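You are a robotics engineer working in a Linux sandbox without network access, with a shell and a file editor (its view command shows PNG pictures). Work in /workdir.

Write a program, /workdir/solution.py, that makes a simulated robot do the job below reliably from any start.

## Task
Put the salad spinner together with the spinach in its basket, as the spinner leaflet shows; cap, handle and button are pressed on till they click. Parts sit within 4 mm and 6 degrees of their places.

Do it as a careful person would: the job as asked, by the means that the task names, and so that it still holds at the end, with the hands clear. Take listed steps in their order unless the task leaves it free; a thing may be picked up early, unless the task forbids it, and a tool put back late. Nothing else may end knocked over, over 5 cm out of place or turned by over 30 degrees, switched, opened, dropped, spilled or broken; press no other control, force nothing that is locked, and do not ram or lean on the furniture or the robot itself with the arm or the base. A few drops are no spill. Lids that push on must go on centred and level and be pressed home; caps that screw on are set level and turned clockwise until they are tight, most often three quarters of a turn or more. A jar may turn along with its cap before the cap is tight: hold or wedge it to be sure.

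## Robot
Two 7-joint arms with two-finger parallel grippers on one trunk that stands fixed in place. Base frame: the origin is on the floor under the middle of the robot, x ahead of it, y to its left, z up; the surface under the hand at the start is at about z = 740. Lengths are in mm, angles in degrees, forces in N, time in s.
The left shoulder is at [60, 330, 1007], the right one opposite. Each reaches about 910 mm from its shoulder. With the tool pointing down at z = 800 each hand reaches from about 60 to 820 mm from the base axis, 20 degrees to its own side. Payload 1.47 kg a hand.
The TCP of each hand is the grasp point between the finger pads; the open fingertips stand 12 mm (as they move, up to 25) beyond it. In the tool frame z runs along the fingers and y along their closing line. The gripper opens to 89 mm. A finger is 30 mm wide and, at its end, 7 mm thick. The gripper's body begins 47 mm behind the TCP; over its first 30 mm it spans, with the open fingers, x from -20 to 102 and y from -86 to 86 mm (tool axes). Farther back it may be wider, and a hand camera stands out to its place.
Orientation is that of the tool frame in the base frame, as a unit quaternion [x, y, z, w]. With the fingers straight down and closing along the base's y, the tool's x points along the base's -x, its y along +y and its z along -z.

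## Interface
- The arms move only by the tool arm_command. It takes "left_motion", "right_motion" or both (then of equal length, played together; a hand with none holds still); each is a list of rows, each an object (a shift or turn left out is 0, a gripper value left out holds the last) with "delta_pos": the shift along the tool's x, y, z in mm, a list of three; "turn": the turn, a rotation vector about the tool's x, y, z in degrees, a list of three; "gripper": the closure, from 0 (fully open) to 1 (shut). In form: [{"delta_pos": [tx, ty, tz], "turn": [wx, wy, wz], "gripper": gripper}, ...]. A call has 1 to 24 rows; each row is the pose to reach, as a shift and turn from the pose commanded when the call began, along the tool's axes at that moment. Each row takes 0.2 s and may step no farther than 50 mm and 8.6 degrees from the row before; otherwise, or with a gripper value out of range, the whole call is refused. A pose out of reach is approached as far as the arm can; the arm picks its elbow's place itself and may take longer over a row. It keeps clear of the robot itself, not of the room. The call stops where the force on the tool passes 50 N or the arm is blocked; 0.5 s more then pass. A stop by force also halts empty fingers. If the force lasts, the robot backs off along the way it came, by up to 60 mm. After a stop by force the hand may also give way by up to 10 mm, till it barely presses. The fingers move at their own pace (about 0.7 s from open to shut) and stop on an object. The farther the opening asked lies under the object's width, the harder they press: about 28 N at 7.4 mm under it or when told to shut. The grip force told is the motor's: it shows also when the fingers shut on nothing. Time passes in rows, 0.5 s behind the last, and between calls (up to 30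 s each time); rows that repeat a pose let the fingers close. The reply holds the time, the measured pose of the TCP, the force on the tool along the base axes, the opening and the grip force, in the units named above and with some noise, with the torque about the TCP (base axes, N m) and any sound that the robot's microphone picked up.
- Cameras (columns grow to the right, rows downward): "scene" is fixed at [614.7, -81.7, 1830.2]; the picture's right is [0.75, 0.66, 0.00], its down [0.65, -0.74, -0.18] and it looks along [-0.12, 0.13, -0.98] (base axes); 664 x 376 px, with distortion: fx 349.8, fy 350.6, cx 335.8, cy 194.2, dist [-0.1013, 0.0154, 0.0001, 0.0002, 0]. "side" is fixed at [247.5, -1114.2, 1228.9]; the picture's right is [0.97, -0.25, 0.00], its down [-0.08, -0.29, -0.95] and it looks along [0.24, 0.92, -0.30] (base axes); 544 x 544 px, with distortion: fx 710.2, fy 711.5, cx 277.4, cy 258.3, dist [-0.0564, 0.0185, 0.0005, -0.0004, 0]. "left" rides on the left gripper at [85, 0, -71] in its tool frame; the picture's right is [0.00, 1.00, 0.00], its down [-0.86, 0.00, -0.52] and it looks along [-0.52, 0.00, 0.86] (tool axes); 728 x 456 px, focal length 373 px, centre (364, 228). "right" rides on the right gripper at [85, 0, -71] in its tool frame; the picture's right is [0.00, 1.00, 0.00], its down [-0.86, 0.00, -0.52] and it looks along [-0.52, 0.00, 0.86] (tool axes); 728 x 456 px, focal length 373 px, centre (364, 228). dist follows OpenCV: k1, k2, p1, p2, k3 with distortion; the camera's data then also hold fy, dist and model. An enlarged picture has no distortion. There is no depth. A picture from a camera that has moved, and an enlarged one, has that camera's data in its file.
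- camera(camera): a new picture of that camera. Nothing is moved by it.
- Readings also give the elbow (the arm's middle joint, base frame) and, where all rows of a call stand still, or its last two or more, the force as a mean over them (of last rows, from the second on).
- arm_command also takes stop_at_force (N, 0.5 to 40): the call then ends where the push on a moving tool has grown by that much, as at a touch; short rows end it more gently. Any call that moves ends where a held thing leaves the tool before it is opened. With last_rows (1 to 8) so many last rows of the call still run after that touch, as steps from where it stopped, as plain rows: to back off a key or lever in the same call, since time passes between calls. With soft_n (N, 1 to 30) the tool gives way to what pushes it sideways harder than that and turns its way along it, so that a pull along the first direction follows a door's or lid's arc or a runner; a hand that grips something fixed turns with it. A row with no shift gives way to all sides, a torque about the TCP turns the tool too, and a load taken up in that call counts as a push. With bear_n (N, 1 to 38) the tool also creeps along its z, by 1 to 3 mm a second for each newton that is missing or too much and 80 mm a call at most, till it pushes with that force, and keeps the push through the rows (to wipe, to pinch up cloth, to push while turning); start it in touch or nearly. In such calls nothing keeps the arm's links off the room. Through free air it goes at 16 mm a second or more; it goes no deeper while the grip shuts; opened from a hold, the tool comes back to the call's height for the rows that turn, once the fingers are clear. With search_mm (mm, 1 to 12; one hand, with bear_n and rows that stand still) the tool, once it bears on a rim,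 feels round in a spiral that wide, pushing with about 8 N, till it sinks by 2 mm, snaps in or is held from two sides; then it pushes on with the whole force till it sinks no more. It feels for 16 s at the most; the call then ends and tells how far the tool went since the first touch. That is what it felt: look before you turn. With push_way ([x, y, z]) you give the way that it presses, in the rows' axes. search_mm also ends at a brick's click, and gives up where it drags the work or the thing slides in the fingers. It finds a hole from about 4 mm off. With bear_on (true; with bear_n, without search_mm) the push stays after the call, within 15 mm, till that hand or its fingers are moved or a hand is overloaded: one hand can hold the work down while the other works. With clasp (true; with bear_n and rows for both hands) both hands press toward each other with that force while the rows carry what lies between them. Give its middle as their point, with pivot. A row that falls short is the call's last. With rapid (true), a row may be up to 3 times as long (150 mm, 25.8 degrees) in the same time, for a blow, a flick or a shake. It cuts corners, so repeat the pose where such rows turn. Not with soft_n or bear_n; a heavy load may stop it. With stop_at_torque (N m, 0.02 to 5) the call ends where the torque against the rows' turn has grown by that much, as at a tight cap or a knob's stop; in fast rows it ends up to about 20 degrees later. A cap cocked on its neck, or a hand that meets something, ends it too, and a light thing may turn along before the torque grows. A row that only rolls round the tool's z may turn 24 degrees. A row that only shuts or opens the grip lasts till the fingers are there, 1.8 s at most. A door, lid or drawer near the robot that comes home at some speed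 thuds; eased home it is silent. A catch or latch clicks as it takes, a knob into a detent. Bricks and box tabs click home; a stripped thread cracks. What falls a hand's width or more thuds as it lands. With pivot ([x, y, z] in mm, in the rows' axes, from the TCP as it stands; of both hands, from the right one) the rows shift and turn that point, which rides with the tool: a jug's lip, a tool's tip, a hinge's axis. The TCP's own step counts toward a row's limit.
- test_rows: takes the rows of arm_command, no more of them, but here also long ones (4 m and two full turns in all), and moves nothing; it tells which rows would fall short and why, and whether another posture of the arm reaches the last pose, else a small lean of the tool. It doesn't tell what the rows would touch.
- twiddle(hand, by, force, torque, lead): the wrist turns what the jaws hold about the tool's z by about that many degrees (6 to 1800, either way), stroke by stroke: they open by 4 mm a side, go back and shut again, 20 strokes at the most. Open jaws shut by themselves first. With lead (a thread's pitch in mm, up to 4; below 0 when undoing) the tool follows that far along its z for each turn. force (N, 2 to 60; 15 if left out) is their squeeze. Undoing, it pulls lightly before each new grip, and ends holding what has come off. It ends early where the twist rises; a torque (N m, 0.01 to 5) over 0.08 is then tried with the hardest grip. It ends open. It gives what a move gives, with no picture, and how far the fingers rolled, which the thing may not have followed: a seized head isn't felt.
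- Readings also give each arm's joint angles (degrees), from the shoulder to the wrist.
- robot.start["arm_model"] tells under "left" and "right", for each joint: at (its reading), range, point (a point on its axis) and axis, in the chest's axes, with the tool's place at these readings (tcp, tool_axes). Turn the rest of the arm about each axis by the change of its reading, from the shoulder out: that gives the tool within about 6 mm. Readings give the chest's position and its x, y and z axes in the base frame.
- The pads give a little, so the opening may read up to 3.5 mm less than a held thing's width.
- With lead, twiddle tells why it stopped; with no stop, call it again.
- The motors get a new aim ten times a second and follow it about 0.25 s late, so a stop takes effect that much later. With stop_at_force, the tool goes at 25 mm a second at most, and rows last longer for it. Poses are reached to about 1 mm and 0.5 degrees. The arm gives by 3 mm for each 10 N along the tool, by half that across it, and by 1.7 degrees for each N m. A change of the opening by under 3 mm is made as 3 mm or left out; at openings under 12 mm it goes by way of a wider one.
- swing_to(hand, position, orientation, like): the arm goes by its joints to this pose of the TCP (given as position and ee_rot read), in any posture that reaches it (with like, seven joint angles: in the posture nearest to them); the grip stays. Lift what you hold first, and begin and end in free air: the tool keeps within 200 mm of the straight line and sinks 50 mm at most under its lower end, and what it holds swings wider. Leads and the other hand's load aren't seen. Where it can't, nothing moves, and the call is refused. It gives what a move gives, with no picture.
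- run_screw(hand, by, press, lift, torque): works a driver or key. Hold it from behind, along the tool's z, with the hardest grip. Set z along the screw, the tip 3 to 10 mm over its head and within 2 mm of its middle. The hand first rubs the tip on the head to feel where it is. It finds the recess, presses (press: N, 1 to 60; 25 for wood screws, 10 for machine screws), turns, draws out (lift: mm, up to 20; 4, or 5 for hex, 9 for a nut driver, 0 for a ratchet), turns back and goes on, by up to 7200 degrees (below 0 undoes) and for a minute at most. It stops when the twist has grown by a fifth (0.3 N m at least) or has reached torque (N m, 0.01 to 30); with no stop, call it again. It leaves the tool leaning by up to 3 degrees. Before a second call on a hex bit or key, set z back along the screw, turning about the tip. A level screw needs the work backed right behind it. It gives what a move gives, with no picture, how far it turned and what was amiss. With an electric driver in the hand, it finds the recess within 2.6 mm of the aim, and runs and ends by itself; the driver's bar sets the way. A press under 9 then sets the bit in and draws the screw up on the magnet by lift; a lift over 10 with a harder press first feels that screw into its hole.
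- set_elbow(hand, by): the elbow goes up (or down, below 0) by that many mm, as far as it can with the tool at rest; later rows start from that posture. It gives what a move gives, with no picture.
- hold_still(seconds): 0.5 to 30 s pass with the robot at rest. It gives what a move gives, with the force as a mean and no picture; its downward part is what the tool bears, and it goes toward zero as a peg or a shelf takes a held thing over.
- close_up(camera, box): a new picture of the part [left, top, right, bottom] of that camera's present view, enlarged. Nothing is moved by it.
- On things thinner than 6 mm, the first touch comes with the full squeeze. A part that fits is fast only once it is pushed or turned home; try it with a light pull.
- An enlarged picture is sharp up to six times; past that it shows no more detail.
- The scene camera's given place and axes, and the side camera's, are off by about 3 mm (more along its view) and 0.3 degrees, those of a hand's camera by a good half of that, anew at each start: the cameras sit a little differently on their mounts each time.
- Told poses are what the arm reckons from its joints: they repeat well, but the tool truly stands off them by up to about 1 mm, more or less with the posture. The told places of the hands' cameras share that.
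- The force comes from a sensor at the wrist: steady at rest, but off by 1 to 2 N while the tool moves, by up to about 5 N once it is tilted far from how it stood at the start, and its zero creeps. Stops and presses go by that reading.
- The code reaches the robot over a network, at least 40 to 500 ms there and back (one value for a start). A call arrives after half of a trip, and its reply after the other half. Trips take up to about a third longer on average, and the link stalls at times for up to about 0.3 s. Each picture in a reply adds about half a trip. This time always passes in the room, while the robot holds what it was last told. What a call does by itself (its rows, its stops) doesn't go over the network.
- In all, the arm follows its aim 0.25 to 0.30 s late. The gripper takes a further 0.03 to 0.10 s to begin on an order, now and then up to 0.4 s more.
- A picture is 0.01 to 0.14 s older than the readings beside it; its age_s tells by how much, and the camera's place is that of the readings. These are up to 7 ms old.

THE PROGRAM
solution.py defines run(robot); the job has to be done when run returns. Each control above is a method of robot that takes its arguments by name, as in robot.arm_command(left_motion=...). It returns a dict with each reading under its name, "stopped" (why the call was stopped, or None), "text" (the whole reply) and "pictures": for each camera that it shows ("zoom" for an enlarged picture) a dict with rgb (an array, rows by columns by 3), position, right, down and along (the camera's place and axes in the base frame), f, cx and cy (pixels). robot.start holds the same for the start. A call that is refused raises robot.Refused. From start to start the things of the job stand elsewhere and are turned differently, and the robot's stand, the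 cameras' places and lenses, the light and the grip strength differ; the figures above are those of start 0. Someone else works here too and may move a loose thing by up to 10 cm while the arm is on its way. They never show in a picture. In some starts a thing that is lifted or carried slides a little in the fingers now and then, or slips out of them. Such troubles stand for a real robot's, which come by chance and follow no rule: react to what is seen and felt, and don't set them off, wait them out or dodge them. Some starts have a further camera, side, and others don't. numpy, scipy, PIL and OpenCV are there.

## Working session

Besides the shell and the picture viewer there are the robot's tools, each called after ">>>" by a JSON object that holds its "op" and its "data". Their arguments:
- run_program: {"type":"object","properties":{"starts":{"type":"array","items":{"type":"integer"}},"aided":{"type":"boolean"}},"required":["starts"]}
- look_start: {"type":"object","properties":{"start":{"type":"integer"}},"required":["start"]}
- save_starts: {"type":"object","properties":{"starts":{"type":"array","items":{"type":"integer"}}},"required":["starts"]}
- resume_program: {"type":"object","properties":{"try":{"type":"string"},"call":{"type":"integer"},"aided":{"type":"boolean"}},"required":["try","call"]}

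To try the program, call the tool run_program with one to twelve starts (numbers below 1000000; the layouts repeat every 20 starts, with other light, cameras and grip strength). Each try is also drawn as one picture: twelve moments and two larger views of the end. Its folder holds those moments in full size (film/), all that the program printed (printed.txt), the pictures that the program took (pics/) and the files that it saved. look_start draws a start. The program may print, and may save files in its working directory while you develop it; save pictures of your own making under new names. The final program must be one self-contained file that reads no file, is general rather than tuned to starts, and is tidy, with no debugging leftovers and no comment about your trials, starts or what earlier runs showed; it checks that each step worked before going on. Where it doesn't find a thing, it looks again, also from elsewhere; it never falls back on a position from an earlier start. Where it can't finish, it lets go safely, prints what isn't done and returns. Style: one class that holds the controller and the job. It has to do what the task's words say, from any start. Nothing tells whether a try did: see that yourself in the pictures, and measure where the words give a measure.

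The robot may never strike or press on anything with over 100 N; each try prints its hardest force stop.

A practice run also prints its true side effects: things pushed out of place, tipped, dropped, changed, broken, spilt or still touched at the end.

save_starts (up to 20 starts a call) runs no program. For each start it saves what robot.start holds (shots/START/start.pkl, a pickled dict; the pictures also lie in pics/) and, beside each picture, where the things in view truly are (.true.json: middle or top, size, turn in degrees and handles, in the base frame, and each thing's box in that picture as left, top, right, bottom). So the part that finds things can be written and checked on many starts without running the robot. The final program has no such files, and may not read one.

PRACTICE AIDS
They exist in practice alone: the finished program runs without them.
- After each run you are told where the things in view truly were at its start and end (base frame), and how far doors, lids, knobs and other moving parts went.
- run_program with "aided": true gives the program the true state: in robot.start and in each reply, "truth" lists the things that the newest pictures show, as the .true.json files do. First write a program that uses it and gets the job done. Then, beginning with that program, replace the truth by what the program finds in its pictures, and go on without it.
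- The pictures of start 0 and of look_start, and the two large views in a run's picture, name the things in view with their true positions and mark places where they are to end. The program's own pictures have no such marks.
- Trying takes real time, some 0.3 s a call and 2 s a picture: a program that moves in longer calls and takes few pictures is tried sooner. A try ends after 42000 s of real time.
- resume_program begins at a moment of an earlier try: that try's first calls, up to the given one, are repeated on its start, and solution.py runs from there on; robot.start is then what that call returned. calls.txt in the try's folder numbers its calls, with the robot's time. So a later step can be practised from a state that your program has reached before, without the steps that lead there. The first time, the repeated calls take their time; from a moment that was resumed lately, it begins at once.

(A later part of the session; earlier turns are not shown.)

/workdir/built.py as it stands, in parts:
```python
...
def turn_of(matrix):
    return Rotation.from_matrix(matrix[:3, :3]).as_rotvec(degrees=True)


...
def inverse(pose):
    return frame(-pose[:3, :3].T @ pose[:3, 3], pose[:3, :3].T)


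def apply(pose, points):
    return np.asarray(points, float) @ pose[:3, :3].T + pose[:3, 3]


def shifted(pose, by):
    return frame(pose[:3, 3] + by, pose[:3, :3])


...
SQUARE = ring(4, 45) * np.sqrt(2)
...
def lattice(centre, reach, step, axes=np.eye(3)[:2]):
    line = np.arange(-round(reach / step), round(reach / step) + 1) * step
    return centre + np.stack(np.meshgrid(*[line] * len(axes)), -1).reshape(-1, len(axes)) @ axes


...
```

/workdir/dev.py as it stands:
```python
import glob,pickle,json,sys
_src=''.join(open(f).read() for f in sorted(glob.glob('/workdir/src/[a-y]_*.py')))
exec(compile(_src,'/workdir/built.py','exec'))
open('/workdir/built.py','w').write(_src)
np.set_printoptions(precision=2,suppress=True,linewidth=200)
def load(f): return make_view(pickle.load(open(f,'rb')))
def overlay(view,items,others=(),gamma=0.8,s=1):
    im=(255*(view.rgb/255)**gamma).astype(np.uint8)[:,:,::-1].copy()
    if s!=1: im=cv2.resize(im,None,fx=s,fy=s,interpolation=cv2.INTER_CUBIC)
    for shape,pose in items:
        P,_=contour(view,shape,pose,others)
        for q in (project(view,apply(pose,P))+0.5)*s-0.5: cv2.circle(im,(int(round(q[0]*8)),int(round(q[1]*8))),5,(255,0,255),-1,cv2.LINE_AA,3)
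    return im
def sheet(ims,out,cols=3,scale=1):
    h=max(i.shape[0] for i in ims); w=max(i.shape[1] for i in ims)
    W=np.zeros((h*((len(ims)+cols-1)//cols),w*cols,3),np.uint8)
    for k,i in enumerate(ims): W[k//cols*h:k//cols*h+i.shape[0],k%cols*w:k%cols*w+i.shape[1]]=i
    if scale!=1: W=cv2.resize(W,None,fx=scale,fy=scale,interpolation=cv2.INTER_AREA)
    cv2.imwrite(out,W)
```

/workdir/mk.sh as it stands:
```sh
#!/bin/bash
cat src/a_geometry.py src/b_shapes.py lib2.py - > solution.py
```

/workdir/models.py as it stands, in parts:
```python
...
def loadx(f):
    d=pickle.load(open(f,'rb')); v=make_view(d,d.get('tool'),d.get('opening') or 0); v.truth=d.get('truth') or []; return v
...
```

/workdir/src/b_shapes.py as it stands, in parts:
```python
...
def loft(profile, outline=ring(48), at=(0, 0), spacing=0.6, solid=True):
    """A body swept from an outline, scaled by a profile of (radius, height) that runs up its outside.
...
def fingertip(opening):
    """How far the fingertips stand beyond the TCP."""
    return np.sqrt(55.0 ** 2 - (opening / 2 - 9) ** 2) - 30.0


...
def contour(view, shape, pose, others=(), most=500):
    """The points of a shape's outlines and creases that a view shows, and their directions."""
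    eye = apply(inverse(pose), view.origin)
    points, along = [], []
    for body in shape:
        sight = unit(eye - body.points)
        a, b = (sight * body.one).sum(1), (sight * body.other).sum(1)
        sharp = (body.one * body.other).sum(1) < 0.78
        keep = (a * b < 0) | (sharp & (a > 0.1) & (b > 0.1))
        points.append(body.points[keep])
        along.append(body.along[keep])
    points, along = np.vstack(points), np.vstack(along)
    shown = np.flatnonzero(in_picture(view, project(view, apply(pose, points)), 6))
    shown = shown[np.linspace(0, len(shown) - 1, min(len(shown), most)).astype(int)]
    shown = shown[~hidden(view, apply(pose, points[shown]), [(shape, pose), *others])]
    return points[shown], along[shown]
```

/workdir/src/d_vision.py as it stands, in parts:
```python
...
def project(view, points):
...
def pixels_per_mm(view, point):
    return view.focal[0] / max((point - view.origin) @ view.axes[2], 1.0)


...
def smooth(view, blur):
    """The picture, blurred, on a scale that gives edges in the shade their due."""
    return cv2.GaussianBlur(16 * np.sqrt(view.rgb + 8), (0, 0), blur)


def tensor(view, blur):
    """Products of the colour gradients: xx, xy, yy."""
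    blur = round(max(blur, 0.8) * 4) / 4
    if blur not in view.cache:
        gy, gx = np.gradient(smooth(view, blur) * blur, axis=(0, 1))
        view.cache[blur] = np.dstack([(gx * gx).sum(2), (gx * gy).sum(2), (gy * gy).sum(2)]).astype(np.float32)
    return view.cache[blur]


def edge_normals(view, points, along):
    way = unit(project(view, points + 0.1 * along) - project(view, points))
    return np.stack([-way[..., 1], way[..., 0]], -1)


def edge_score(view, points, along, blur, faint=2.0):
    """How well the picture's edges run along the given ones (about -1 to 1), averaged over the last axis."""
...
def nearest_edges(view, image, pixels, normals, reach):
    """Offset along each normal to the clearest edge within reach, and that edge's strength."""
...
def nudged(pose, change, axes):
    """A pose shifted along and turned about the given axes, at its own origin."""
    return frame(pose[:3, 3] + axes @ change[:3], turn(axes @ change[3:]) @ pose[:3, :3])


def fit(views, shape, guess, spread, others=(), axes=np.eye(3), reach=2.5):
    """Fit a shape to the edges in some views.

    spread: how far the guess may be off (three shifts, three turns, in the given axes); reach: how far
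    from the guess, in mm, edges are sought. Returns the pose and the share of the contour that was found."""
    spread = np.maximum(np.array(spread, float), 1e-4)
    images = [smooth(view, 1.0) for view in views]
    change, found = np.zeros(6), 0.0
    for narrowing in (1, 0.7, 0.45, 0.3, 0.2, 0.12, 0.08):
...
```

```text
{'stopped': None, 'text': "right hand would fall short: row 2, 3 (row 2: the arm would meet the robot's body; short by 670.0 mm and 0.0 degrees; another posture of the arm reaches the last pose)", 'right hand would fall short': "row 2, 3 (row 2: the arm would meet the robot's body; short by 670.0 mm and 0.0 degrees; another posture of the arm reaches the last pose)", 'truth': [{'name': 'spinner bowl', 'centre': [407.0, -25.0, 788.0], 'size': [172.0, 172.0, 95.0], 'yaw': 169.0, 'tilt': 0, 'foot_top_z': [740.0, 835.0]}, {'name': 'spinner basket', 'centre': [502.0, 197.0, 780.0], 'size': [148.0, 148.0, 72.0], 'yaw': -88.0, 'tilt': 0, 'foot_top_z': [744.0, 816.0]}, {'name': 'bunch of fresh spinach', 'centre': [540.0, 345.0, 764.0], 'size': [40.0, 40.0, 40.0], 'yaw': -88.0, 'tilt': 0, 'foot_top_z': [744.0, 784.0]}, {'name': 'bunch of fresh spinach', 'centre': [472.0, 324.0, 764.0], 'size': [40.0, 40.0, 40.0], 'yaw': -28.0, 'tilt': 0, 'foot_top_z': [744.0, 784.0]}, {'name': 'bunch of fresh spinach', 'centre': [357.0, 169.0, 764.0], 'size': [40.0, 40.0, 40.0], 'yaw': 81.0, 'tilt': 0, 'foot_top_z': [744.0, 784.0]}, {'name': 'drive disc', 'centre': [365.0, 298.0, 765.0], 'size': [150.0, 150.0, 43.0], 'yaw': -88.0, 'tilt': 0, 'foot_top_z': [744.0, 787.0]}, {'name': 'spinner lid', 'centre': [501.0, -248.0, 760.0], 'size': [178.0, 174.0, 33.0], 'yaw': -90.0, 'tilt': 0, 'foot_top_z': [744.0, 777.0]}, {'name': 'small gear', 'centre': [541.0, -389.0, 752.0], 'size':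 [23.0, 23.0, 16.0], 'yaw': -168.0, 'tilt': 0, 'foot_top_z': [744.0, 760.0]}, {'name': 'crank wheel', 'centre': [338.0, -215.0, 757.0], 'size': [58.0, 58.0, 27.0], 'yaw': -143.0, 'tilt': 0, 'foot_top_z': [744.0, 771.0]}, {'name': 'axle cap', 'centre': [501.0, -411.0, 751.0], 'size': [19.0, 19.0, 15.0], 'yaw': 165.0, 'tilt': 0, 'foot_top_z': [744.0, 759.0]}, {'name': 'crank handle', 'centre': [321.0, -267.0, 755.0], 'size': [23.0, 23.0, 36.0], 'yaw': 101.0, 'tilt': 84, 'foot_top_z': [742.0, 768.0]}, {'name': 'brake button', 'centre': [358.0, -416.0, 759.0], 'size': [26.0, 26.0, 30.0], 'yaw': 49.0, 'tilt': 0, 'foot_top_z': [744.0, 774.0]}, {'name': 'grey tray', 'centre': [434.0, 247.0, 745.0], 'size': [290.0, 310.0, 11.0], 'yaw': -88.0, 'tilt': 0, 'foot_top_z': [740.0, 751.0]}, {'name': 'grey tray', 'centre': [448.0, -290.0, 745.0], 'size': [290.0, 310.0, 11.0], 'yaw': -90.0, 'tilt': 0, 'foot_top_z': [740.0, 751.0]}], 'pictures': {}}

start 108: the program ran to its end; ended at 25 s after 23 calls; force stops 0; side effects: none; picture: runs/015_start108/film.png
truly, at the start (base frame, mm): spinner bowl middle [565.0, 113.0, 788.0], turned -89.0 degrees; spinner basket middle [614.0, 348.0, 780.0], turned -90.0 degrees; bunch of fresh spinach middle [674.0, 520.0, 764.0], turned -17.0 degrees; bunch of fresh spinach middle [588.0, 475.0, 764.0], turned -30.0 degrees; bunch of fresh spinach middle [468.0, 330.0, 764.0], turned -77.0 degrees; drive disc middle [480.0, 452.0, 765.0], turned -90.0 degrees; spinner lid middle [597.0, -103.0, 760.0], turned -89.0 degrees; small gear middle [635.0, -220.0, 752.0], turned -57.0 degrees; crank wheel middle [451.0, -37.0, 757.0], turned 68.0 degrees; axle cap middle [547.0, -261.0, 751.0], turned -24.0 degrees; crank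 handle middle [464.0, -139.0, 755.0], turned 133.0 degrees; brake button middle [451.0, -276.0, 759.0], turned 58.0 degrees; grey tray middle [544.0, -146.0, 745.0], turned -89.0 degrees; grey tray middle [548.0, 400.0, 745.0], turned -90.0 degrees
truly, at the end (base frame, mm): spinner bowl middle [565.0, 113.0, 788.0], turned -89.0 degrees; spinner basket middle [614.0, 348.0, 780.0], turned -90.0 degrees; bunch of fresh spinach middle [674.0, 520.0, 764.0], turned -17.0 degrees; bunch of fresh spinach middle [588.0, 475.0, 764.0], turned -30.0 degrees; bunch of fresh spinach middle [468.0, 330.0, 764.0], turned -77.0 degrees; drive disc middle [480.0, 452.0, 765.0], turned -90.0 degrees; spinner lid middle [597.0, -103.0, 760.0], turned -89.0 degrees; small gear middle [635.0, -220.0, 752.0], turned -57.0 degrees; crank wheel middle [451.0, -37.0, 757.0], turned 68.0 degrees; axle cap middle [547.0, -261.0, 751.0], turned -24.0 degrees; crank handle middle [464.0, -139.0, 755.0], turned 133.0 degrees; brake button middle [451.0, -276.0, 759.0], turned 58.0 degrees; grey tray middle [544.0, -146.0, 745.0], turned -89.0 degrees; grey tray middle [548.0, 400.0, 745.0], turned -90.0 degrees; spinner leaflet middle [818.0, 94.0, 873.0], turned -91.0 degrees
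at its end (1 is at the shoulder); short by 131.0 mm and 0.0 degrees; another posture of the arm reaches the last pose)', 'right hand would fall short': 'row 2, 3 (row 2: joint 2, 7 at its end (1 is at the shoulder); short by 131.0 mm and 0.0 degrees; another posture of the arm reaches the last pose)', 'truth': [{'name': 'spinner bowl', 'centre': [565.0, 113.0, 788.0], 'size': [172.0, 172.0, 95.0], 'yaw': -89.0, 'tilt': 0, 'foot_top_z': [740.0, 835.0]}, {'name': 'spinner basket', 'centre': [614.0, 348.0, 780.0], 'size': [148.0, 148.0, 72.0], 'yaw': -90.0, 'tilt': 0, 'foot_top_z': [744.0, 816.0]}, {'name': 'bunch of fresh spinach', 'centre': [674.0, 520.0, 764.0], 'size': [40.0, 40.0, 40.0], 'yaw': -17.0, 'tilt': 0, 'foot_top_z': [744.0, 784.0]}, {'name': 'bunch of fresh spinach', 'centre': [588.0, 475.0, 764.0], 'size': [40.0, 40.0, 40.0], 'yaw': -30.0, 'tilt': 0, 'foot_top_z': [744.0, 784.0]}, {'name': 'bunch of fresh spinach', 'centre': [468.0, 330.0, 764.0], 'size': [40.0, 40.0, 40.0], 'yaw': -77.0, 'tilt': 0, 'foot_top_z': [744.0, 784.0]}, {'name': 'drive disc', 'centre': [480.0, 452.0, 765.0], 'size': [150.0, 150.0, 43.0], 'yaw': -90.0, 'tilt': 0, 'foot_top_z': [744.0, 787.0]}, {'name': 'spinner lid', 'centre': [597.0, -103.0, 760.0], 'size': [178.0, 174.0, 33.0], 'yaw': -89.0, 'tilt': 0, 'foot_top_z': [744.0, 777.0]}, {'name': 'small gear', 'centre': [635.0, -220.0, 752.0], 'size': [23.0, 23.0, 16.0], 'yaw': -57.0, 'tilt': 0, 'foot_top_z': [744.0, 760.0]}, {'name': 'crank wheel', 'centre': [451.0, -37.0, 757.0], 'size': [58.0, 58.0, 27.0], 'yaw': 68.0, 'tilt': 0, 'foot_top_z': [744.0, 771.0]}, {'name': 'axle cap', 'centre': [547.0, -261.0, 751.0], 'size': [19.0, 19.0, 15.0], 'yaw': -24.0, 'tilt': 0, 'foot_top_z': [744.0, 759.0]}, {'name': 'crank handle', 'centre':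 [464.0, -139.0, 755.0], 'size': [23.0, 23.0, 36.0], 'yaw': 133.0, 'tilt': 84, 'foot_top_z': [742.0, 768.0]}, {'name': 'brake button', 'centre': [451.0, -276.0, 759.0], 'size': [26.0, 26.0, 30.0], 'yaw': 58.0, 'tilt': 0, 'foot_top_z': [744.0, 774.0]}, {'name': 'grey tray', 'centre': [544.0, -146.0, 745.0], 'size': [290.0, 310.0, 11.0], 'yaw': -89.0, 'tilt': 0, 'foot_top_z': [740.0, 751.0]}, {'name': 'grey tray', 'centre': [548.0, 400.0, 745.0], 'size': [290.0, 310.0, 11.0], 'yaw': -90.0, 'tilt': 0, 'foot_top_z': [740.0, 751.0]}, {'name': 'spinner leaflet', 'centre': [818.0, 94.0, 873.0], 'size': [420.0, 193.0, 265.0], 'yaw': -91.0, 'tilt': 0, 'foot_top_z': [740.0, 1005.0]}], 'pictures': {}}

start 109: the program ran to its end; ended at 33 s after 23 calls; force stops 0; side effects: none; picture: runs/015_start109/film.png
truly, at the start (base frame, mm): spinner bowl middle [611.0, 84.0, 788.0], turned -95.0 degrees; spinner basket middle [714.0, 298.0, 780.0], turned -90.0 degrees; bunch of fresh spinach middle [759.0, 461.0, 764.0], turned 106.0 degrees; bunch of fresh spinach middle [688.0, 425.0, 764.0], turned -30.0 degrees; bunch of fresh spinach middle [597.0, 256.0, 764.0], turned 143.0 degrees; drive disc middle [580.0, 402.0, 765.0], turned -90.0 degrees; spinner lid middle [678.0, -142.0, 760.0], turned -88.0 degrees; small gear middle [751.0, -292.0, 752.0], turned -6.0 degrees; crank wheel middle [524.0, -110.0, 757.0], turned -48.0 degrees; axle cap middle [636.0, -289.0, 751.0], turned 121.0 degrees; crank handle middle [518.0, -200.0, 755.0], turned -53.0 degrees; brake button middle [571.0, -288.0, 759.0], turned -88.0 degrees
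truly, at the end (base frame, mm): spinner bowl middle [611.0, 84.0, 788.0], turned -95.0 degrees; spinner basket middle [714.0, 298.0, 780.0], turned -90.0 degrees; bunch of fresh spinach middle [759.0, 461.0, 764.0], turned 106.0 degrees; bunch of fresh spinach middle [688.0, 425.0, 764.0], turned -30.0 degrees; bunch of fresh spinach middle [597.0, 256.0, 764.0], turned 143.0 degrees; drive disc middle [580.0, 402.0, 765.0], turned -90.0 degrees; spinner lid middle [678.0, -142.0, 760.0], turned -88.0 degrees; small gear middle [751.0, -292.0, 752.0], turned -6.0 degrees; crank wheel middle [524.0, -110.0, 757.0], turned -48.0 degrees; axle cap middle [636.0, -289.0, 751.0], turned 121.0 degrees; crank handle middle [518.0, -200.0, 755.0], turned -53.0 degrees; brake button middle [571.0, -288.0, 759.0], turned -88.0 degrees; grey tray middle [627.0, -186.0, 745.0], turned -88.0 degrees; grey tray middle [648.0, 350.0, 745.0], turned -90.0 degrees
8.8, 1063.5] [6.0, 15.2, 0.0, 85.5, 24.4, 77.8, 91.4] roll 88.8 stretch 552 None
{'stopped': None, 'text': "right hand would fall short: row 2, 3 (row 2: the arm would meet the robot's body; short by 380.0 mm and 0.0 degrees; another posture of the arm reaches the last pose)", 'right hand would fall short': "row 2, 3 (row 2: the arm would meet the robot's body; short by 380.0 mm and 0.0 degrees; another posture of the arm reaches the last pose)", 'truth': [{'name': 'spinner bowl', 'centre': [611.0, 84.0, 788.0], 'size': [172.0, 172.0, 95.0], 'yaw': -95.0, 'tilt': 0, 'foot_top_z': [740.0, 835.0]}, {'name': 'spinner basket', 'centre': [714.0, 298.0, 780.0], 'size': [148.0, 148.0, 72.0], 'yaw': -90.0, 'tilt': 0, 'foot_top_z': [744.0, 816.0]}, {'name': 'bunch of fresh spinach', 'centre': [759.0, 461.0, 764.0], 'size': [40.0, 40.0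, 40.0], 'yaw': 106.0, 'tilt': 0, 'foot_top_z': [744.0, 784.0]}, {'name': 'bunch of fresh spinach', 'centre': [688.0, 425.0, 764.0], 'size': [40.0, 40.0, 40.0], 'yaw': -30.0, 'tilt': 0, 'foot_top_z': [744.0, 784.0]}, {'name': 'bunch of fresh spinach', 'centre': [597.0, 256.0, 764.0], 'size': [40.0, 40.0, 40.0], 'yaw': 143.0, 'tilt': 0, 'foot_top_z': [744.0, 784.0]}, {'name': 'drive disc', 'centre': [580.0, 402.0, 765.0], 'size': [150.0, 150.0, 43.0], 'yaw': -90.0, 'tilt': 0, 'foot_top_z': [744.0, 787.0]}, {'name': 'spinner lid', 'centre': [678.0, -142.0, 760.0], 'size': [178.0, 174.0, 33.0], 'yaw': -88.0, 'tilt': 0, 'foot_top_z': [744.0, 777.0]}, {'name': 'small gear', 'centre': [751.0, -292.0, 752.0], 'size': [23.0, 23.0, 16.0], 'yaw': -6.0, 'tilt': 0, 'foot_top_z': [744.0, 760.0]}, {'name': 'crank wheel', 'centre': [524.0, -110.0, 757.0], 'size': [58.0, 58.0, 27.0], 'yaw': -48.0, 'tilt': 0, 'foot_top_z': [744.0, 771.0]}, {'name': 'axle cap', 'centre': [636.0, -289.0, 751.0], 'size': [19.0, 19.0, 15.0], 'yaw': 121.0, 'tilt': 0, 'foot_top_z': [744.0, 759.0]}, {'name': 'crank handle', 'centre': [518.0, -200.0, 755.0], 'size': [23.0, 23.0, 36.0], 'yaw': -53.0, 'tilt': 84, 'foot_top_z': [742.0, 768.0]}, {'name': 'brake button', 'centre': [571.0, -288.0, 759.0], 'size': [26.0, 26.0, 30.0], 'yaw': -88.0, 'tilt': 0, 'foot_top_z': [744.0, 774.0]}, {'name': 'grey tray', 'centre': [627.0, -186.0, 745.0], 'size': [290.0, 310.0, 11.0], 'yaw': -88.0, 'tilt': 0, 'foot_top_z': [740.0, 751.0]}, {'name': 'grey tray', 'centre': [648.0, 350.0, 745.0], 'size': [290.0, 310.0, 11.0], 'yaw': -90.0, 'tilt': 0, 'foot_top_z': [740.0, 751.0]}], 'pictures': {}}

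start 111: the program ran to its end; ended at 31 s after 23 calls; force stops 0; side effects: none; picture: runs/015_start111/film.png
truly, at the start (base frame, mm): spinner bowl middle [602.0, -12.0, 788.0], turned -88.0 degrees; spinner basket middle [702.0, 202.0, 780.0], turned -88.0 degrees; bunch of fresh spinach middle [740.0, 350.0, 764.0], turned -88.0 degrees; bunch of fresh spinach middle [673.0, 328.0, 764.0], turned -28.0 degrees; bunch of fresh spinach middle [543.0, 160.0, 764.0], turned 32.0 degrees; drive disc middle [566.0, 302.0, 765.0], turned -88.0 degrees; spinner lid middle [674.0, -231.0, 760.0], turned -89.0 degrees; small gear middle [620.0, -365.0, 752.0], turned -70.0 degrees; crank wheel middle [528.0, -240.0, 757.0], turned -10.0 degrees; axle cap middle [735.0, -363.0, 751.0], turned -28.0 degrees; crank handle middle [525.0, -309.0, 755.0], turned -103.0 degrees; brake button middle [681.0, -394.0, 759.0], turned 24.0 degrees; grey tray middle [622.0, -274.0, 745.0], turned -89.0 degrees; grey tray middle [635.0, 252.0, 745.0], turned -88.0 degrees
truly, at the end (base frame, mm): spinner bowl middle [602.0, -12.0, 788.0], turned -88.0 degrees; spinner basket middle [702.0, 202.0, 780.0], turned -88.0 degrees; bunch of fresh spinach middle [740.0, 350.0, 764.0], turned -88.0 degrees; bunch of fresh spinach middle [673.0, 328.0, 764.0], turned -28.0 degrees; bunch of fresh spinach middle [543.0, 160.0, 764.0], turned 32.0 degrees; drive disc middle [566.0, 302.0, 765.0], turned -88.0 degrees; spinner lid middle [674.0, -231.0, 760.0], turned -89.0 degrees; small gear middle [620.0, -365.0, 752.0], turned -70.0 degrees; crank wheel middle [528.0, -240.0, 757.0], turned -10.0 degrees; axle cap middle [735.0, -363.0, 751.0], turned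 -28.0 degrees; crank handle middle [525.0, -309.0, 755.0], turned -103.0 degrees; brake button middle [681.0, -394.0, 759.0], turned 24.0 degrees; grey tray middle [622.0, -274.0, 745.0], turned -89.0 degrees; grey tray middle [635.0, 252.0, 745.0], turned -88.0 degrees
 1062.3] [19.0, 14.4, -27.5, 87.5, 30.7, 84.2, 77.6] roll 78.7 stretch 545 None
{'stopped': None, 'text': "right hand would fall short: row 2, 3 (row 2: the arm would meet the robot's body; short by 490.0 mm and 0.0 degrees; another posture of the arm reaches the last pose)", 'right hand would fall short': "row 2, 3 (row 2: the arm would meet the robot's body; short by 490.0 mm and 0.0 degrees; another posture of the arm reaches the last pose)", 'truth': [{'name': 'spinner bowl', 'centre': [602.0, -12.0, 788.0], 'size': [172.0, 172.0, 95.0], 'yaw': -88.0, 'tilt': 0, 'foot_top_z': [740.0, 835.0]}, {'name': 'spinner basket', 'centre': [702.0, 202.0, 780.0], 'size': [148.0, 148.0, 72.0], 'yaw': -88.0, 'tilt': 0, 'foot_top_z': [744.0, 816.0]}, {'name': 'bunch of fresh spinach', 'centre': [740.0, 350.0, 764.0], 'size': [40.0, 40.0, 40.0], 'yaw': -88.0, 'tilt': 0, 'foot_top_z': [744.0, 784.0]}, {'name': 'bunch of fresh spinach', 'centre': [673.0, 328.0, 764.0], 'size': [40.0, 40.0, 40.0], 'yaw': -28.0, 'tilt': 0, 'foot_top_z': [744.0, 784.0]}, {'name': 'bunch of fresh spinach', 'centre': [543.0, 160.0, 764.0], 'size': [40.0, 40.0, 40.0], 'yaw': 32.0, 'tilt': 0, 'foot_top_z': [744.0, 784.0]}, {'name': 'drive disc', 'centre': [566.0, 302.0, 765.0], 'size': [150.0, 150.0, 43.0], 'yaw': -88.0, 'tilt': 0, 'foot_top_z': [744.0, 787.0]}, {'name': 'spinner lid', 'centre': [674.0, -231.0, 760.0], 'size': [178.0, 174.0, 33.0], 'yaw': -89.0, 'tilt': 0, 'foot_top_z': [744.0, 777.0]}, {'name': 'small gear', 'centre': [620.0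, -365.0, 752.0], 'size': [23.0, 23.0, 16.0], 'yaw': -70.0, 'tilt': 0, 'foot_top_z': [744.0, 760.0]}, {'name': 'crank wheel', 'centre': [528.0, -240.0, 757.0], 'size': [58.0, 58.0, 27.0], 'yaw': -10.0, 'tilt': 0, 'foot_top_z': [744.0, 771.0]}, {'name': 'axle cap', 'centre': [735.0, -363.0, 751.0], 'size': [19.0, 19.0, 15.0], 'yaw': -28.0, 'tilt': 0, 'foot_top_z': [744.0, 759.0]}, {'name': 'crank handle', 'centre': [525.0, -309.0, 755.0], 'size': [23.0, 23.0, 36.0], 'yaw': -103.0, 'tilt': 84, 'foot_top_z': [742.0, 768.0]}, {'name': 'brake button', 'centre': [681.0, -394.0, 759.0], 'size': [26.0, 26.0, 30.0], 'yaw': 24.0, 'tilt': 0, 'foot_top_z': [744.0, 774.0]}, {'name': 'grey tray', 'centre': [622.0, -274.0, 745.0], 'size': [290.0, 310.0, 11.0], 'yaw': -89.0, 'tilt': 0, 'foot_top_z': [740.0, 751.0]}, {'name': 'grey tray', 'centre': [635.0, 252.0, 745.0], 'size': [290.0, 310.0, 11.0], 'yaw': -88.0, 'tilt': 0, 'foot_top_z': [740.0, 751.0]}], 'pictures': {}}

start 117: the program ran to its end; ended at 33 s after 23 calls; force stops 0; side effects: none; picture: runs/015_start117/film.png
truly, at the start (base frame, mm): spinner bowl middle [429.0, 81.0, 788.0], turned -75.0 degrees; spinner basket middle [564.0, 298.0, 780.0], turned -90.0 degrees; bunch of fresh spinach middle [675.0, 489.0, 760.0], turned -160.0 degrees; bunch of fresh spinach middle [577.0, 474.0, 764.0], turned -142.0 degrees; bunch of fresh spinach middle [403.0, 260.0, 764.0], turned 30.0 degrees; drive disc middle [430.0, 402.0, 765.0], turned -90.0 degrees; spinner lid middle [535.0, -152.0, 760.0], turned -91.0 degrees; small gear middle [584.0, -295.0, 752.0], turned -91.0 degrees; crank wheel middle [383.0, -112.0, 757.0], turned -51.0 degrees; axle cap middle [529.0, -273.0, 751.0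], turned -122.0 degrees; crank handle middle [345.0, -187.0, 755.0], turned 66.0 degrees; brake button middle [458.0, -273.0, 759.0], turned -116.0 degrees; grey tray middle [481.0, -193.0, 745.0], turned -91.0 degrees; grey tray middle [498.0, 350.0, 745.0], turned -90.0 degrees; spinner leaflet middle [805.0, 28.0, 873.0], turned -79.0 degrees
truly, at the end (base frame, mm): spinner bowl middle [429.0, 81.0, 788.0], turned -75.0 degrees; spinner basket middle [564.0, 298.0, 780.0], turned -90.0 degrees; bunch of fresh spinach middle [675.0, 489.0, 760.0], turned -160.0 degrees; bunch of fresh spinach middle [577.0, 474.0, 764.0], turned -142.0 degrees; bunch of fresh spinach middle [403.0, 260.0, 764.0], turned 30.0 degrees; drive disc middle [430.0, 402.0, 765.0], turned -90.0 degrees; spinner lid middle [535.0, -152.0, 760.0], turned -91.0 degrees; small gear middle [584.0, -295.0, 752.0], turned -91.0 degrees; crank wheel middle [383.0, -112.0, 757.0], turned -51.0 degrees; axle cap middle [529.0, -273.0, 751.0], turned -122.0 degrees; crank handle middle [345.0, -187.0, 755.0], turned 66.0 degrees; brake button middle [458.0, -273.0, 759.0], turned -116.0 degrees; grey tray middle [481.0, -193.0, 745.0], turned -91.0 degrees; grey tray middle [498.0, 350.0, 745.0], turned -90.0 degrees
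3.1] [28.4, -22.1, -16.2, 126.3, 18.4, 69.9, 97.8] roll 86.9 stretch 402 None
{'stopped': None, 'text': "right hand would fall short: row 2, 3 (row 2: the arm would meet the robot's body; short by 575.0 mm and 0.0 degrees; another posture of the arm reaches the last pose)", 'right hand would fall short': "row 2, 3 (row 2: the arm would meet the robot's body; short by 575.0 mm and 0.0 degrees; another posture of the arm reaches the last pose)", 'truth': [{'name': 'spinner bowl', 'centre': [429.0, 81.0, 788.0], 'size': [172.0, 172.0, 95.0], 'yaw': -75.0, 'tilt': 0, 'foot_top_z': [740.0, 835.0]}, {'name': 'spinner basket', 'centre': [564.0, 298.0, 780.0], 'size': [148.0, 148.0, 72.0], 'yaw': -90.0, 'tilt': 0, 'foot_top_z': [744.0, 816.0]}, {'name': 'bunch of fresh spinach', 'centre': [675.0, 489.0, 760.0], 'size': [40.0, 40.0, 40.0], 'yaw': -160.0, 'tilt': 0, 'foot_top_z': [740.0, 780.0]}, {'name': 'bunch of fresh spinach', 'centre': [577.0, 474.0, 764.0], 'size': [40.0, 40.0, 40.0], 'yaw': -142.0, 'tilt': 0, 'foot_top_z': [744.0, 784.0]}, {'name': 'bunch of fresh spinach', 'centre': [403.0, 260.0, 764.0], 'size': [40.0, 40.0, 40.0], 'yaw': 30.0, 'tilt': 0, 'foot_top_z': [744.0, 784.0]}, {'name': 'drive disc', 'centre': [430.0, 402.0, 765.0], 'size': [150.0, 150.0, 43.0], 'yaw': -90.0, 'tilt': 0, 'foot_top_z': [744.0, 787.0]}, {'name': 'spinner lid', 'centre': [535.0, -152.0, 760.0], 'size': [178.0, 174.0, 33.0], 'yaw': -91.0, 'tilt': 0, 'foot_top_z': [744.0, 777.0]}, {'name': 'small gear', 'centre': [584.0, -295.0, 752.0], 'size': [23.0, 23.0, 16.0], 'yaw': -91.0, 'tilt': 0, 'foot_top_z': [744.0, 760.0]}, {'name': 'crank wheel', 'centre': [383.0, -112.0, 757.0], 'size': [58.0, 58.0, 27.0], 'yaw': -51.0, 'tilt': 0, 'foot_top_z': [744.0, 771.0]}, {'name': 'axle cap', 'centre':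 [529.0, -273.0, 751.0], 'size': [19.0, 19.0, 15.0], 'yaw': -122.0, 'tilt': 0, 'foot_top_z': [744.0, 759.0]}, {'name': 'crank handle', 'centre': [345.0, -187.0, 755.0], 'size': [23.0, 23.0, 36.0], 'yaw': 66.0, 'tilt': 84, 'foot_top_z': [742.0, 768.0]}, {'name': 'brake button', 'centre': [458.0, -273.0, 759.0], 'size': [26.0, 26.0, 30.0], 'yaw': -116.0, 'tilt': 0, 'foot_top_z': [744.0, 774.0]}, {'name': 'grey tray', 'centre': [481.0, -193.0, 745.0], 'size': [290.0, 310.0, 11.0], 'yaw': -91.0, 'tilt': 0, 'foot_top_z': [740.0, 751.0]}, {'name': 'grey tray', 'centre': [498.0, 350.0, 745.0], 'size': [290.0, 310.0, 11.0], 'yaw': -90.0, 'tilt': 0, 'foot_top_z': [740.0, 751.0]}], 'pictures': {}}
```

```bash
cd /workdir
cat runs/015_start117/printed.txt | cut -c1-170 | head -14; python3 - <<'E'
from models import *
ims=[]
for r in (100,106,107,117):
    for f in sorted(glob.glob(f'runs/015_start{r}/0[12]_over.pkl')): ims.append(overlay(loadx(f),[],gamma=1))
sheet(ims,'v.png',3,0.75)
ims=[overlay(loadx(f),[],gamma=1) for r in (106,) for f in sorted(glob.glob(f'runs/015_start{r}/*.pkl'))[2:]]
sheet(ims,'v2.png',4,0.55)
E
```

```text
left [ 480.7  258.5 1067.6] [481.4, 257.7, 1067.3] [33.7, -33.2, -18.3, 139.8, -25.3, 45.2, 22.2] roll -13.0 stretch 338 None
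left [ 483.9  260.  1069.3] [483.1, 259.9, 1069.8] [31.6, -33.4, -16.9, 140.5, -24.9, 43.5, 28.6] roll -19.9 stretch 335 None
right [ 482.1 -255.8 1067.2] [482.3, -255.9, 1066.7] [33.3, -32.9, -17.9, 139.8, -24.8, 44.7, 22.2] roll 13.6 stretch 337 None
right [ 483.9 -260.  1069.3] [483.9, -259.9, 1069.9] [31.3, -33.0, -16.6, 140.0, -24.4, 43.8, 28.0] roll 20.0 stretch 337 None
left [ 429.   343.1 1062.7] [428.5, 343.6, 1062.5] [20.1, -21.4, -30.8, 121.7, 13.4, 81.1, 79.0] roll -64.2 stretch 422 None
right [ 429.  -181.1 1062.7] [429.6, -181.4, 1063.1] [28.4, -22.1, -16.2, 126.3, 18.4, 69.9, 97.8] roll 86.9 stretch 402 None
{'stopped': None, 'text': "right hand would fall short: row 2, 3 (row 2: the arm would meet the robot's body; short by 575.0 mm and 0.0 degrees; another posture of the ar
```

View /workdir/v.png

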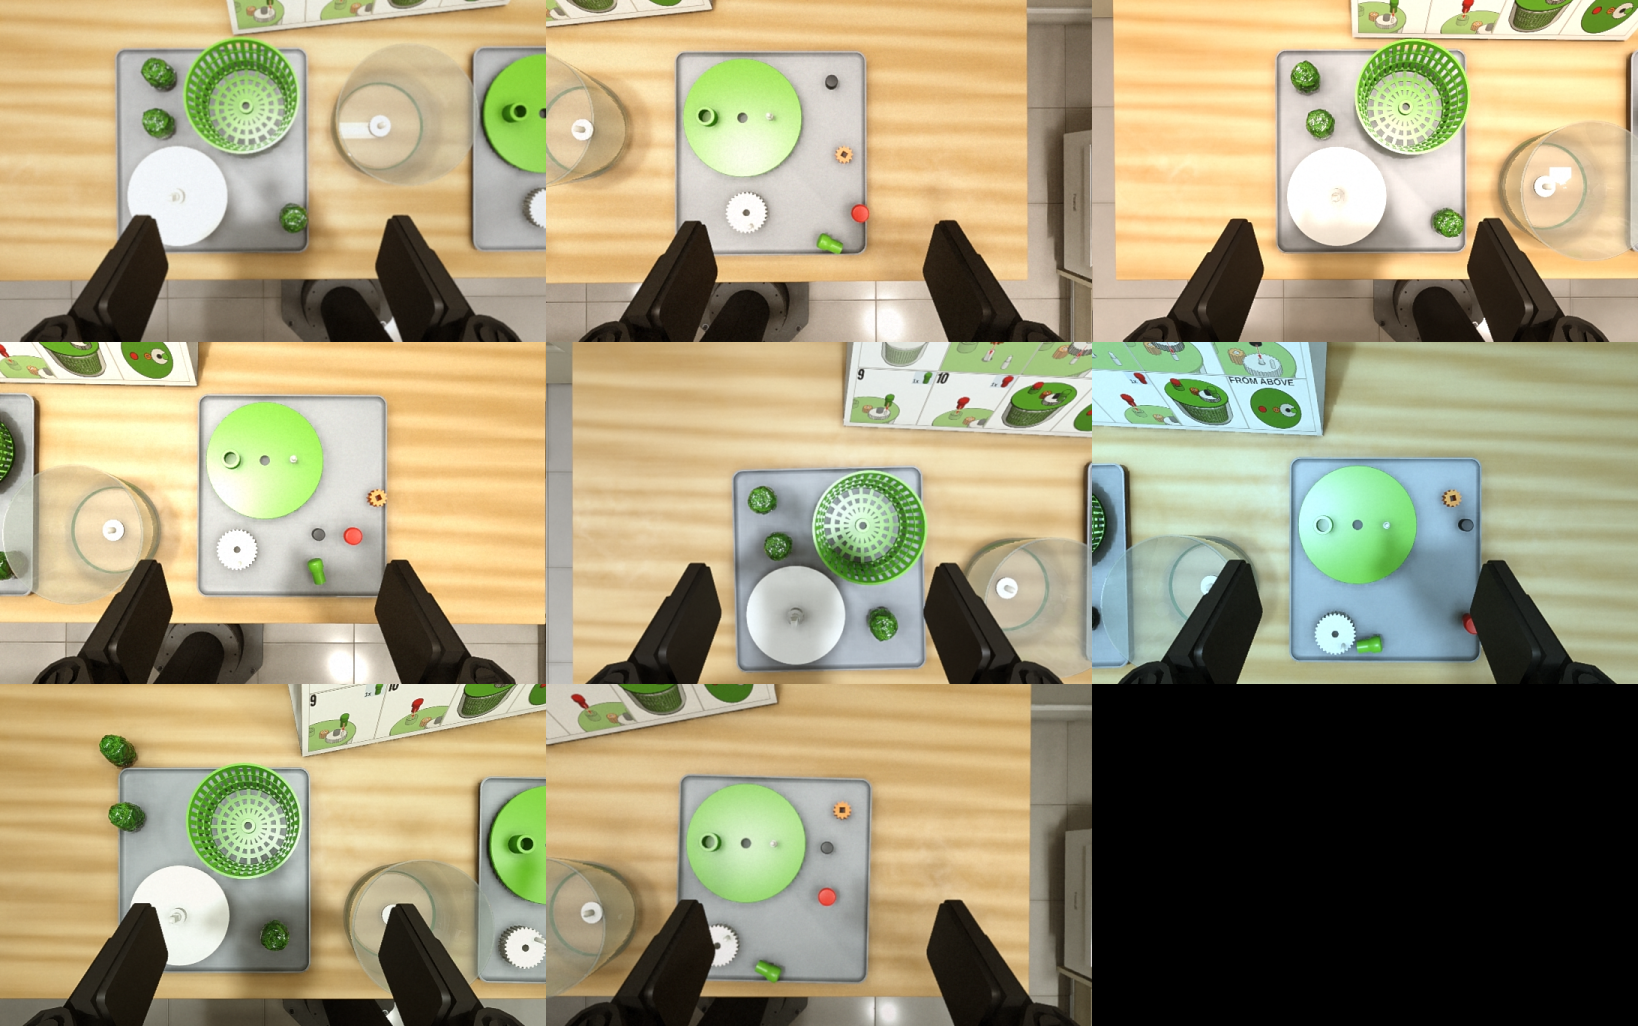

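View /workdir/v2.png

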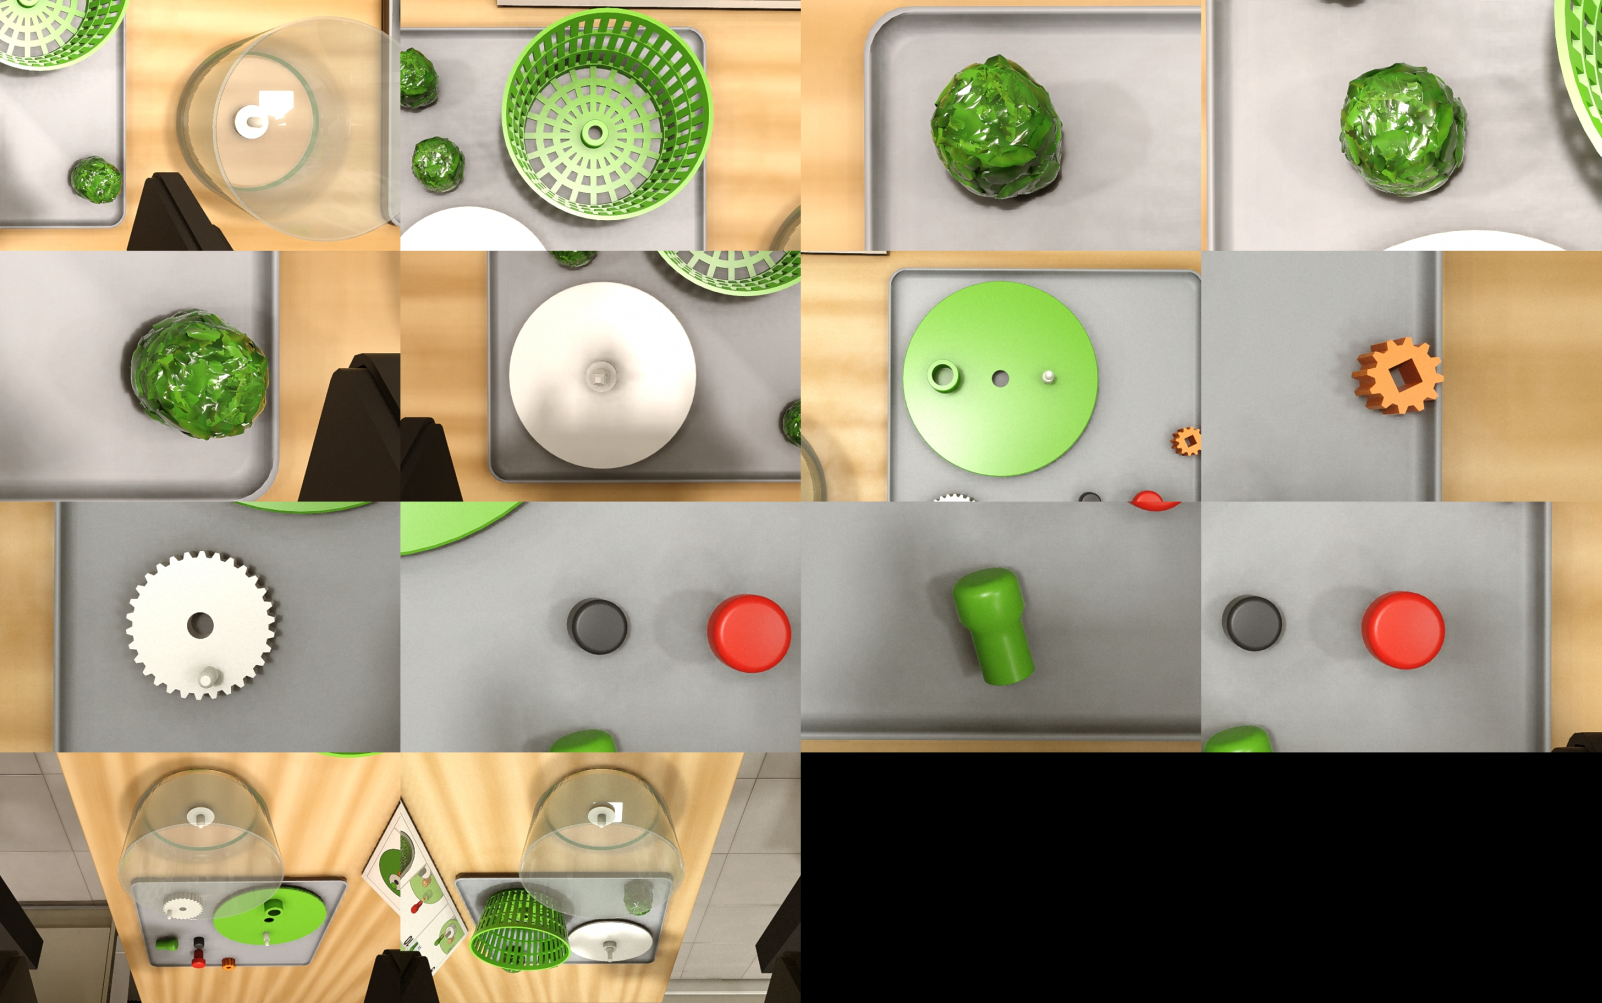

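```bash
cd /workdir && python3 - <<'E'
import re
s=open('src/d_vision.py').read()
old=s[s.index("def fit(views"):]
new='''def fit(view, shape, guess, spread, others=(), axes=np.eye(3), reach=2.0):
    """Fit a shape to the edges in a view.

    spread: how far the guess may be off (three shifts, three turns, in the given axes);
    reach: how far from the guess, in mm, edges are sought."""
    spread, image, change = np.maximum(np.array(spread, float), 1e-3), smooth(view, 1.0), np.zeros(6)
    for narrowing in (1, 0.7, 0.45, 0.3, 0.2, 0.12):
        pose = nudged(guess, change, axes)
        points, along = contour(view, shape, pose, others)
        if len(points) < 12:
            break
        world = apply(pose, points)
        pixels, normals = project(view, world), edge_normals(view, world, along @ pose[:3, :3].T)
        span = max(2.5, reach * narrowing * pixels_per_mm(view, world.mean(0)))
        gaps, strength = nearest_edges(view, image, pixels, normals, span)
        probes = [apply(nudged(guess, change + 0.01 * step, axes), points) for step in np.eye(6)]
        slopes = np.stack([((project(view, p) - pixels) * normals).sum(1) / 0.01 for p in probes], 1)
        trust = np.clip((strength - 0.5) / 2.0, 0, 1) * 150 / max(len(points), 150) / span ** 2
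        step = np.zeros(6)
        for cut in (1.5, 1.0, 0.7, 0.7):
            weight = trust * np.clip(1 - ((gaps - slopes @ step) / (cut * span)) ** 2, 0, 1) ** 2
            normal = slopes.T @ (slopes * weight[:, None]) + np.diag(spread ** -2)
            step = np.linalg.solve(normal, slopes.T @ (weight * gaps) - change / spread ** 2)
        change += step
    return nudged(guess, change, axes)


def agreement(view, shape, pose, others=(), shifts=np.zeros((1, 3)), blur=0.2):
    """The edge score of a shape at a pose, for each of some shifts; blur in mm."""
    points, along = contour(view, shape, pose, others, most=160)
    if len(points) < 12:
        return np.zeros(len(shifts))
    world = apply(pose, points)
    return edge_score(view, world + shifts[:, None], along @ pose[:3, :3].T, blur * pixels_per_mm(view, world.mean(0)))
'''
s=s.replace(old,new)
s=s.replace('''    blur = round(max(blur, 0.8) * 4) / 4
''','''    blur = 1.25 ** round(np.log(max(blur, 1.0)) / np.log(1.25))
''')
open('src/d_vision.py','w').write(s)
s=open('src/b_shapes.py').read()
s=s.replace("keep = (a * b < 0) | (sharp & (a > 0.1) & (b > 0.1))","keep = ((a * b < 0) | (sharp & (a > 0.1) & (b > 0.1))) & (np.abs((sight * body.along).sum(1)) < 0.97)")
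open('src/b_shapes.py','w').write(s)
E
cat > t9.py <<'E'
from models import *
def pads(opening):
    half,tip=opening/2,fingertip(opening)
    return [loft([(0,tip-30),(1,tip-30),(1,tip),(0,tip)],np.array([[15.5,-3.25],[15.5,3.25],[-15.5,3.25],[-15.5,-3.25]]),at=(0,s*(half+3.25))) for s in (1,-1)]
ims=[]
for r in (100,107):
    v=loadx(f'runs/015_start{r}/01_over.pkl'); T=v.tool; v.tool=None
    im=overlay(v,[(pads(v.opening),T)],s=4,gamma=0.5); ims+= [im[1100:1700,500:1100],im[1100:1700,1850:2450]]
    print(v.opening, apply(inverse(T),v.origin))
sheet(ims,'v.png',2,1)
E
python3 t9.py
```

```text
88.8 [ 84.77  -0.31 -71.71]
88.8 [ 85.18   0.5  -71.43]
```

View /workdir/v.png

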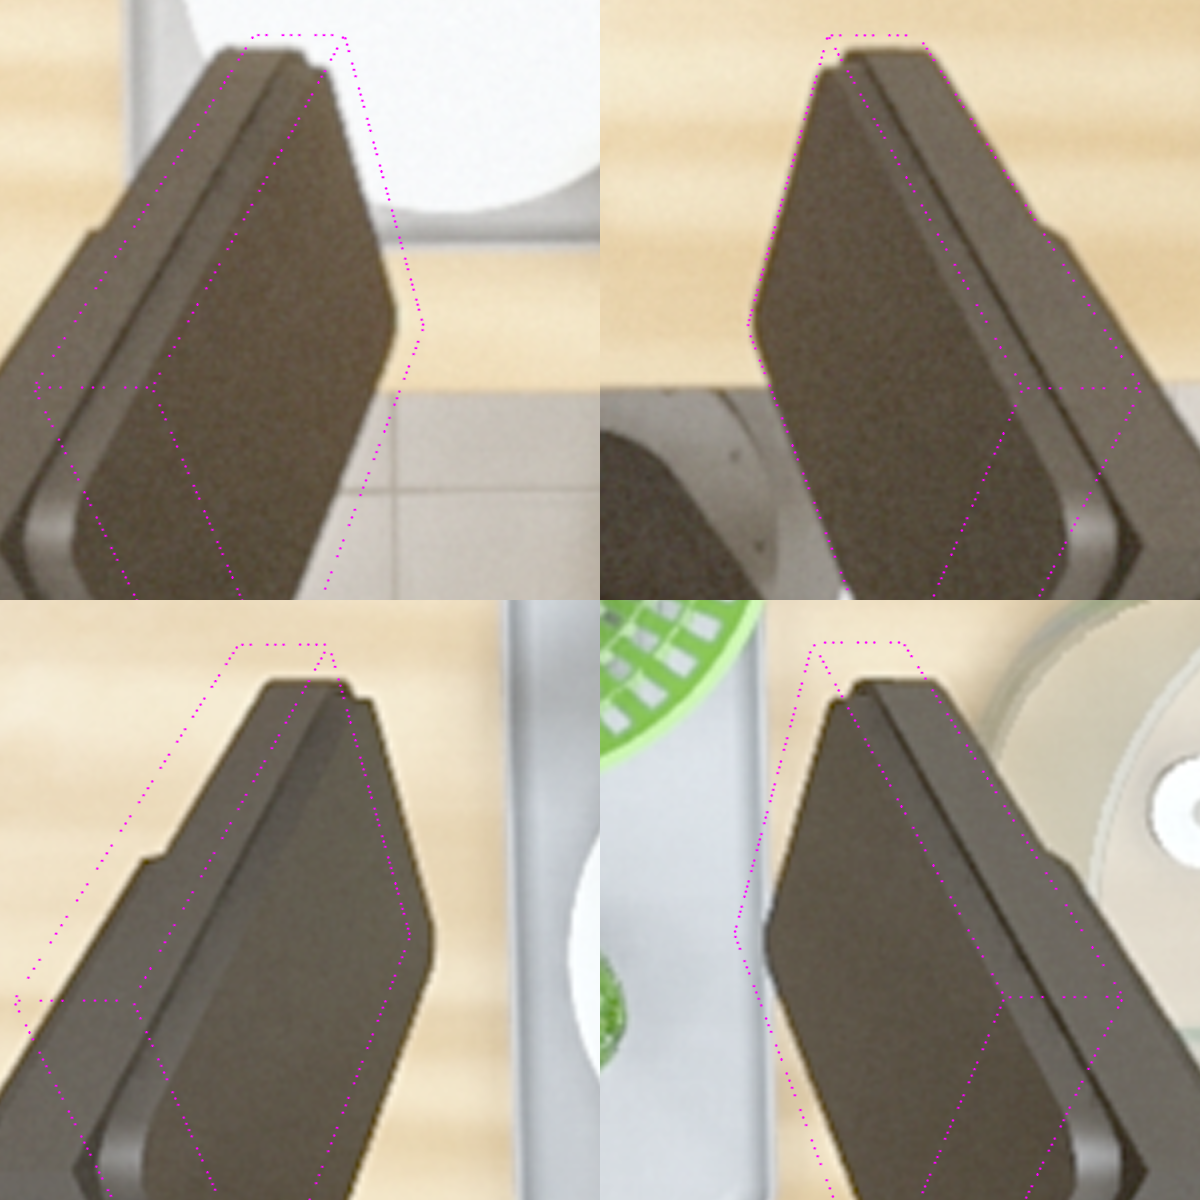

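```bash
cd /workdir && cat > t9.py <<'E'
from models import *
def slab(hx,y0,y1,z0,z1):
    return [loft([(0,z0),(1,z0),(1,z1),(0,z1)],SQUARE*[hx,(y1-y0)/2],at=(0,s*(y0+y1)/2)) for s in (1,-1)]
def pads(o,a=14.5,b=15.5,t1=2,t2=6.5,dz=0.5,z=0,dy=0):
    half,tip=o/2+dy,fingertip(o)+z
    return slab(a,half,half+t1,tip-38,tip-dz)+slab(b,half+t1,half+t2,tip-40,tip)
def calib(v,sh):
    T=v.tool; v.tool=None
    sft=lattice(np.zeros(3),4,1,np.eye(3))@v.axes
    g=shifted(T,sft[agreement(v,sh,T,shifts=sft,blur=0.5).argmax()])
    p=fit(v,sh,g,[2,2,3,.1,.1,.2],axes=v.axes.T,reach=1.5); sc=agreement(v,sh,p)[0]; v.tool=T
    return p,sc
if __name__=='__main__':
    V=[loadx(f) for f in sorted(glob.glob('runs/015_*/0[12]_over.pkl'))]
    sh=pads(88.8); ims=[]
    E=[]
    for v in V:
        p,sc=calib(v,sh); e=v.axes@(p-v.tool)[:3,3]; E.append([*e,*(v.axes@turn_of(p@inverse(v.tool))),sc])
        if len(ims)<4:
            T=v.tool; v.tool=None; im=overlay(v,[(sh,p)],s=4,gamma=0.5); ims+= [im[1100:1824,400:1100],im[1100:1824,1850:2550]]; v.tool=T
    E=np.array(E); print(E[:8]); print(E.mean(0),E.std(0))
    sheet(ims,'v.png',2,1)
E
python3 t9.py
```

```text
[[-0.89  0.1  -1.99  0.   -0.    0.    0.59]
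 [ 0.95  0.49  0.31  0.   -0.01 -0.06  0.46]
 [-0.05  0.66 -4.62 -0.   -0.01 -0.05  0.58]
 [ 0.93  2.61 -2.32 -0.    0.    0.01  0.56]
 [-2.77  1.43 -0.3   0.   -0.   -0.    0.55]
 [-0.13  0.35  1.52  0.   -0.   -0.01  0.51]
 [ 0.22  0.4   0.38  0.    0.    0.01  0.62]
 [-0.08  1.78 -2.78  0.01 -0.    0.01  0.58]]
[ 0.08  0.66 -1.37  0.   -0.   -0.    0.54] [1.22 1.15 1.7  0.   0.01 0.03 0.05]
```

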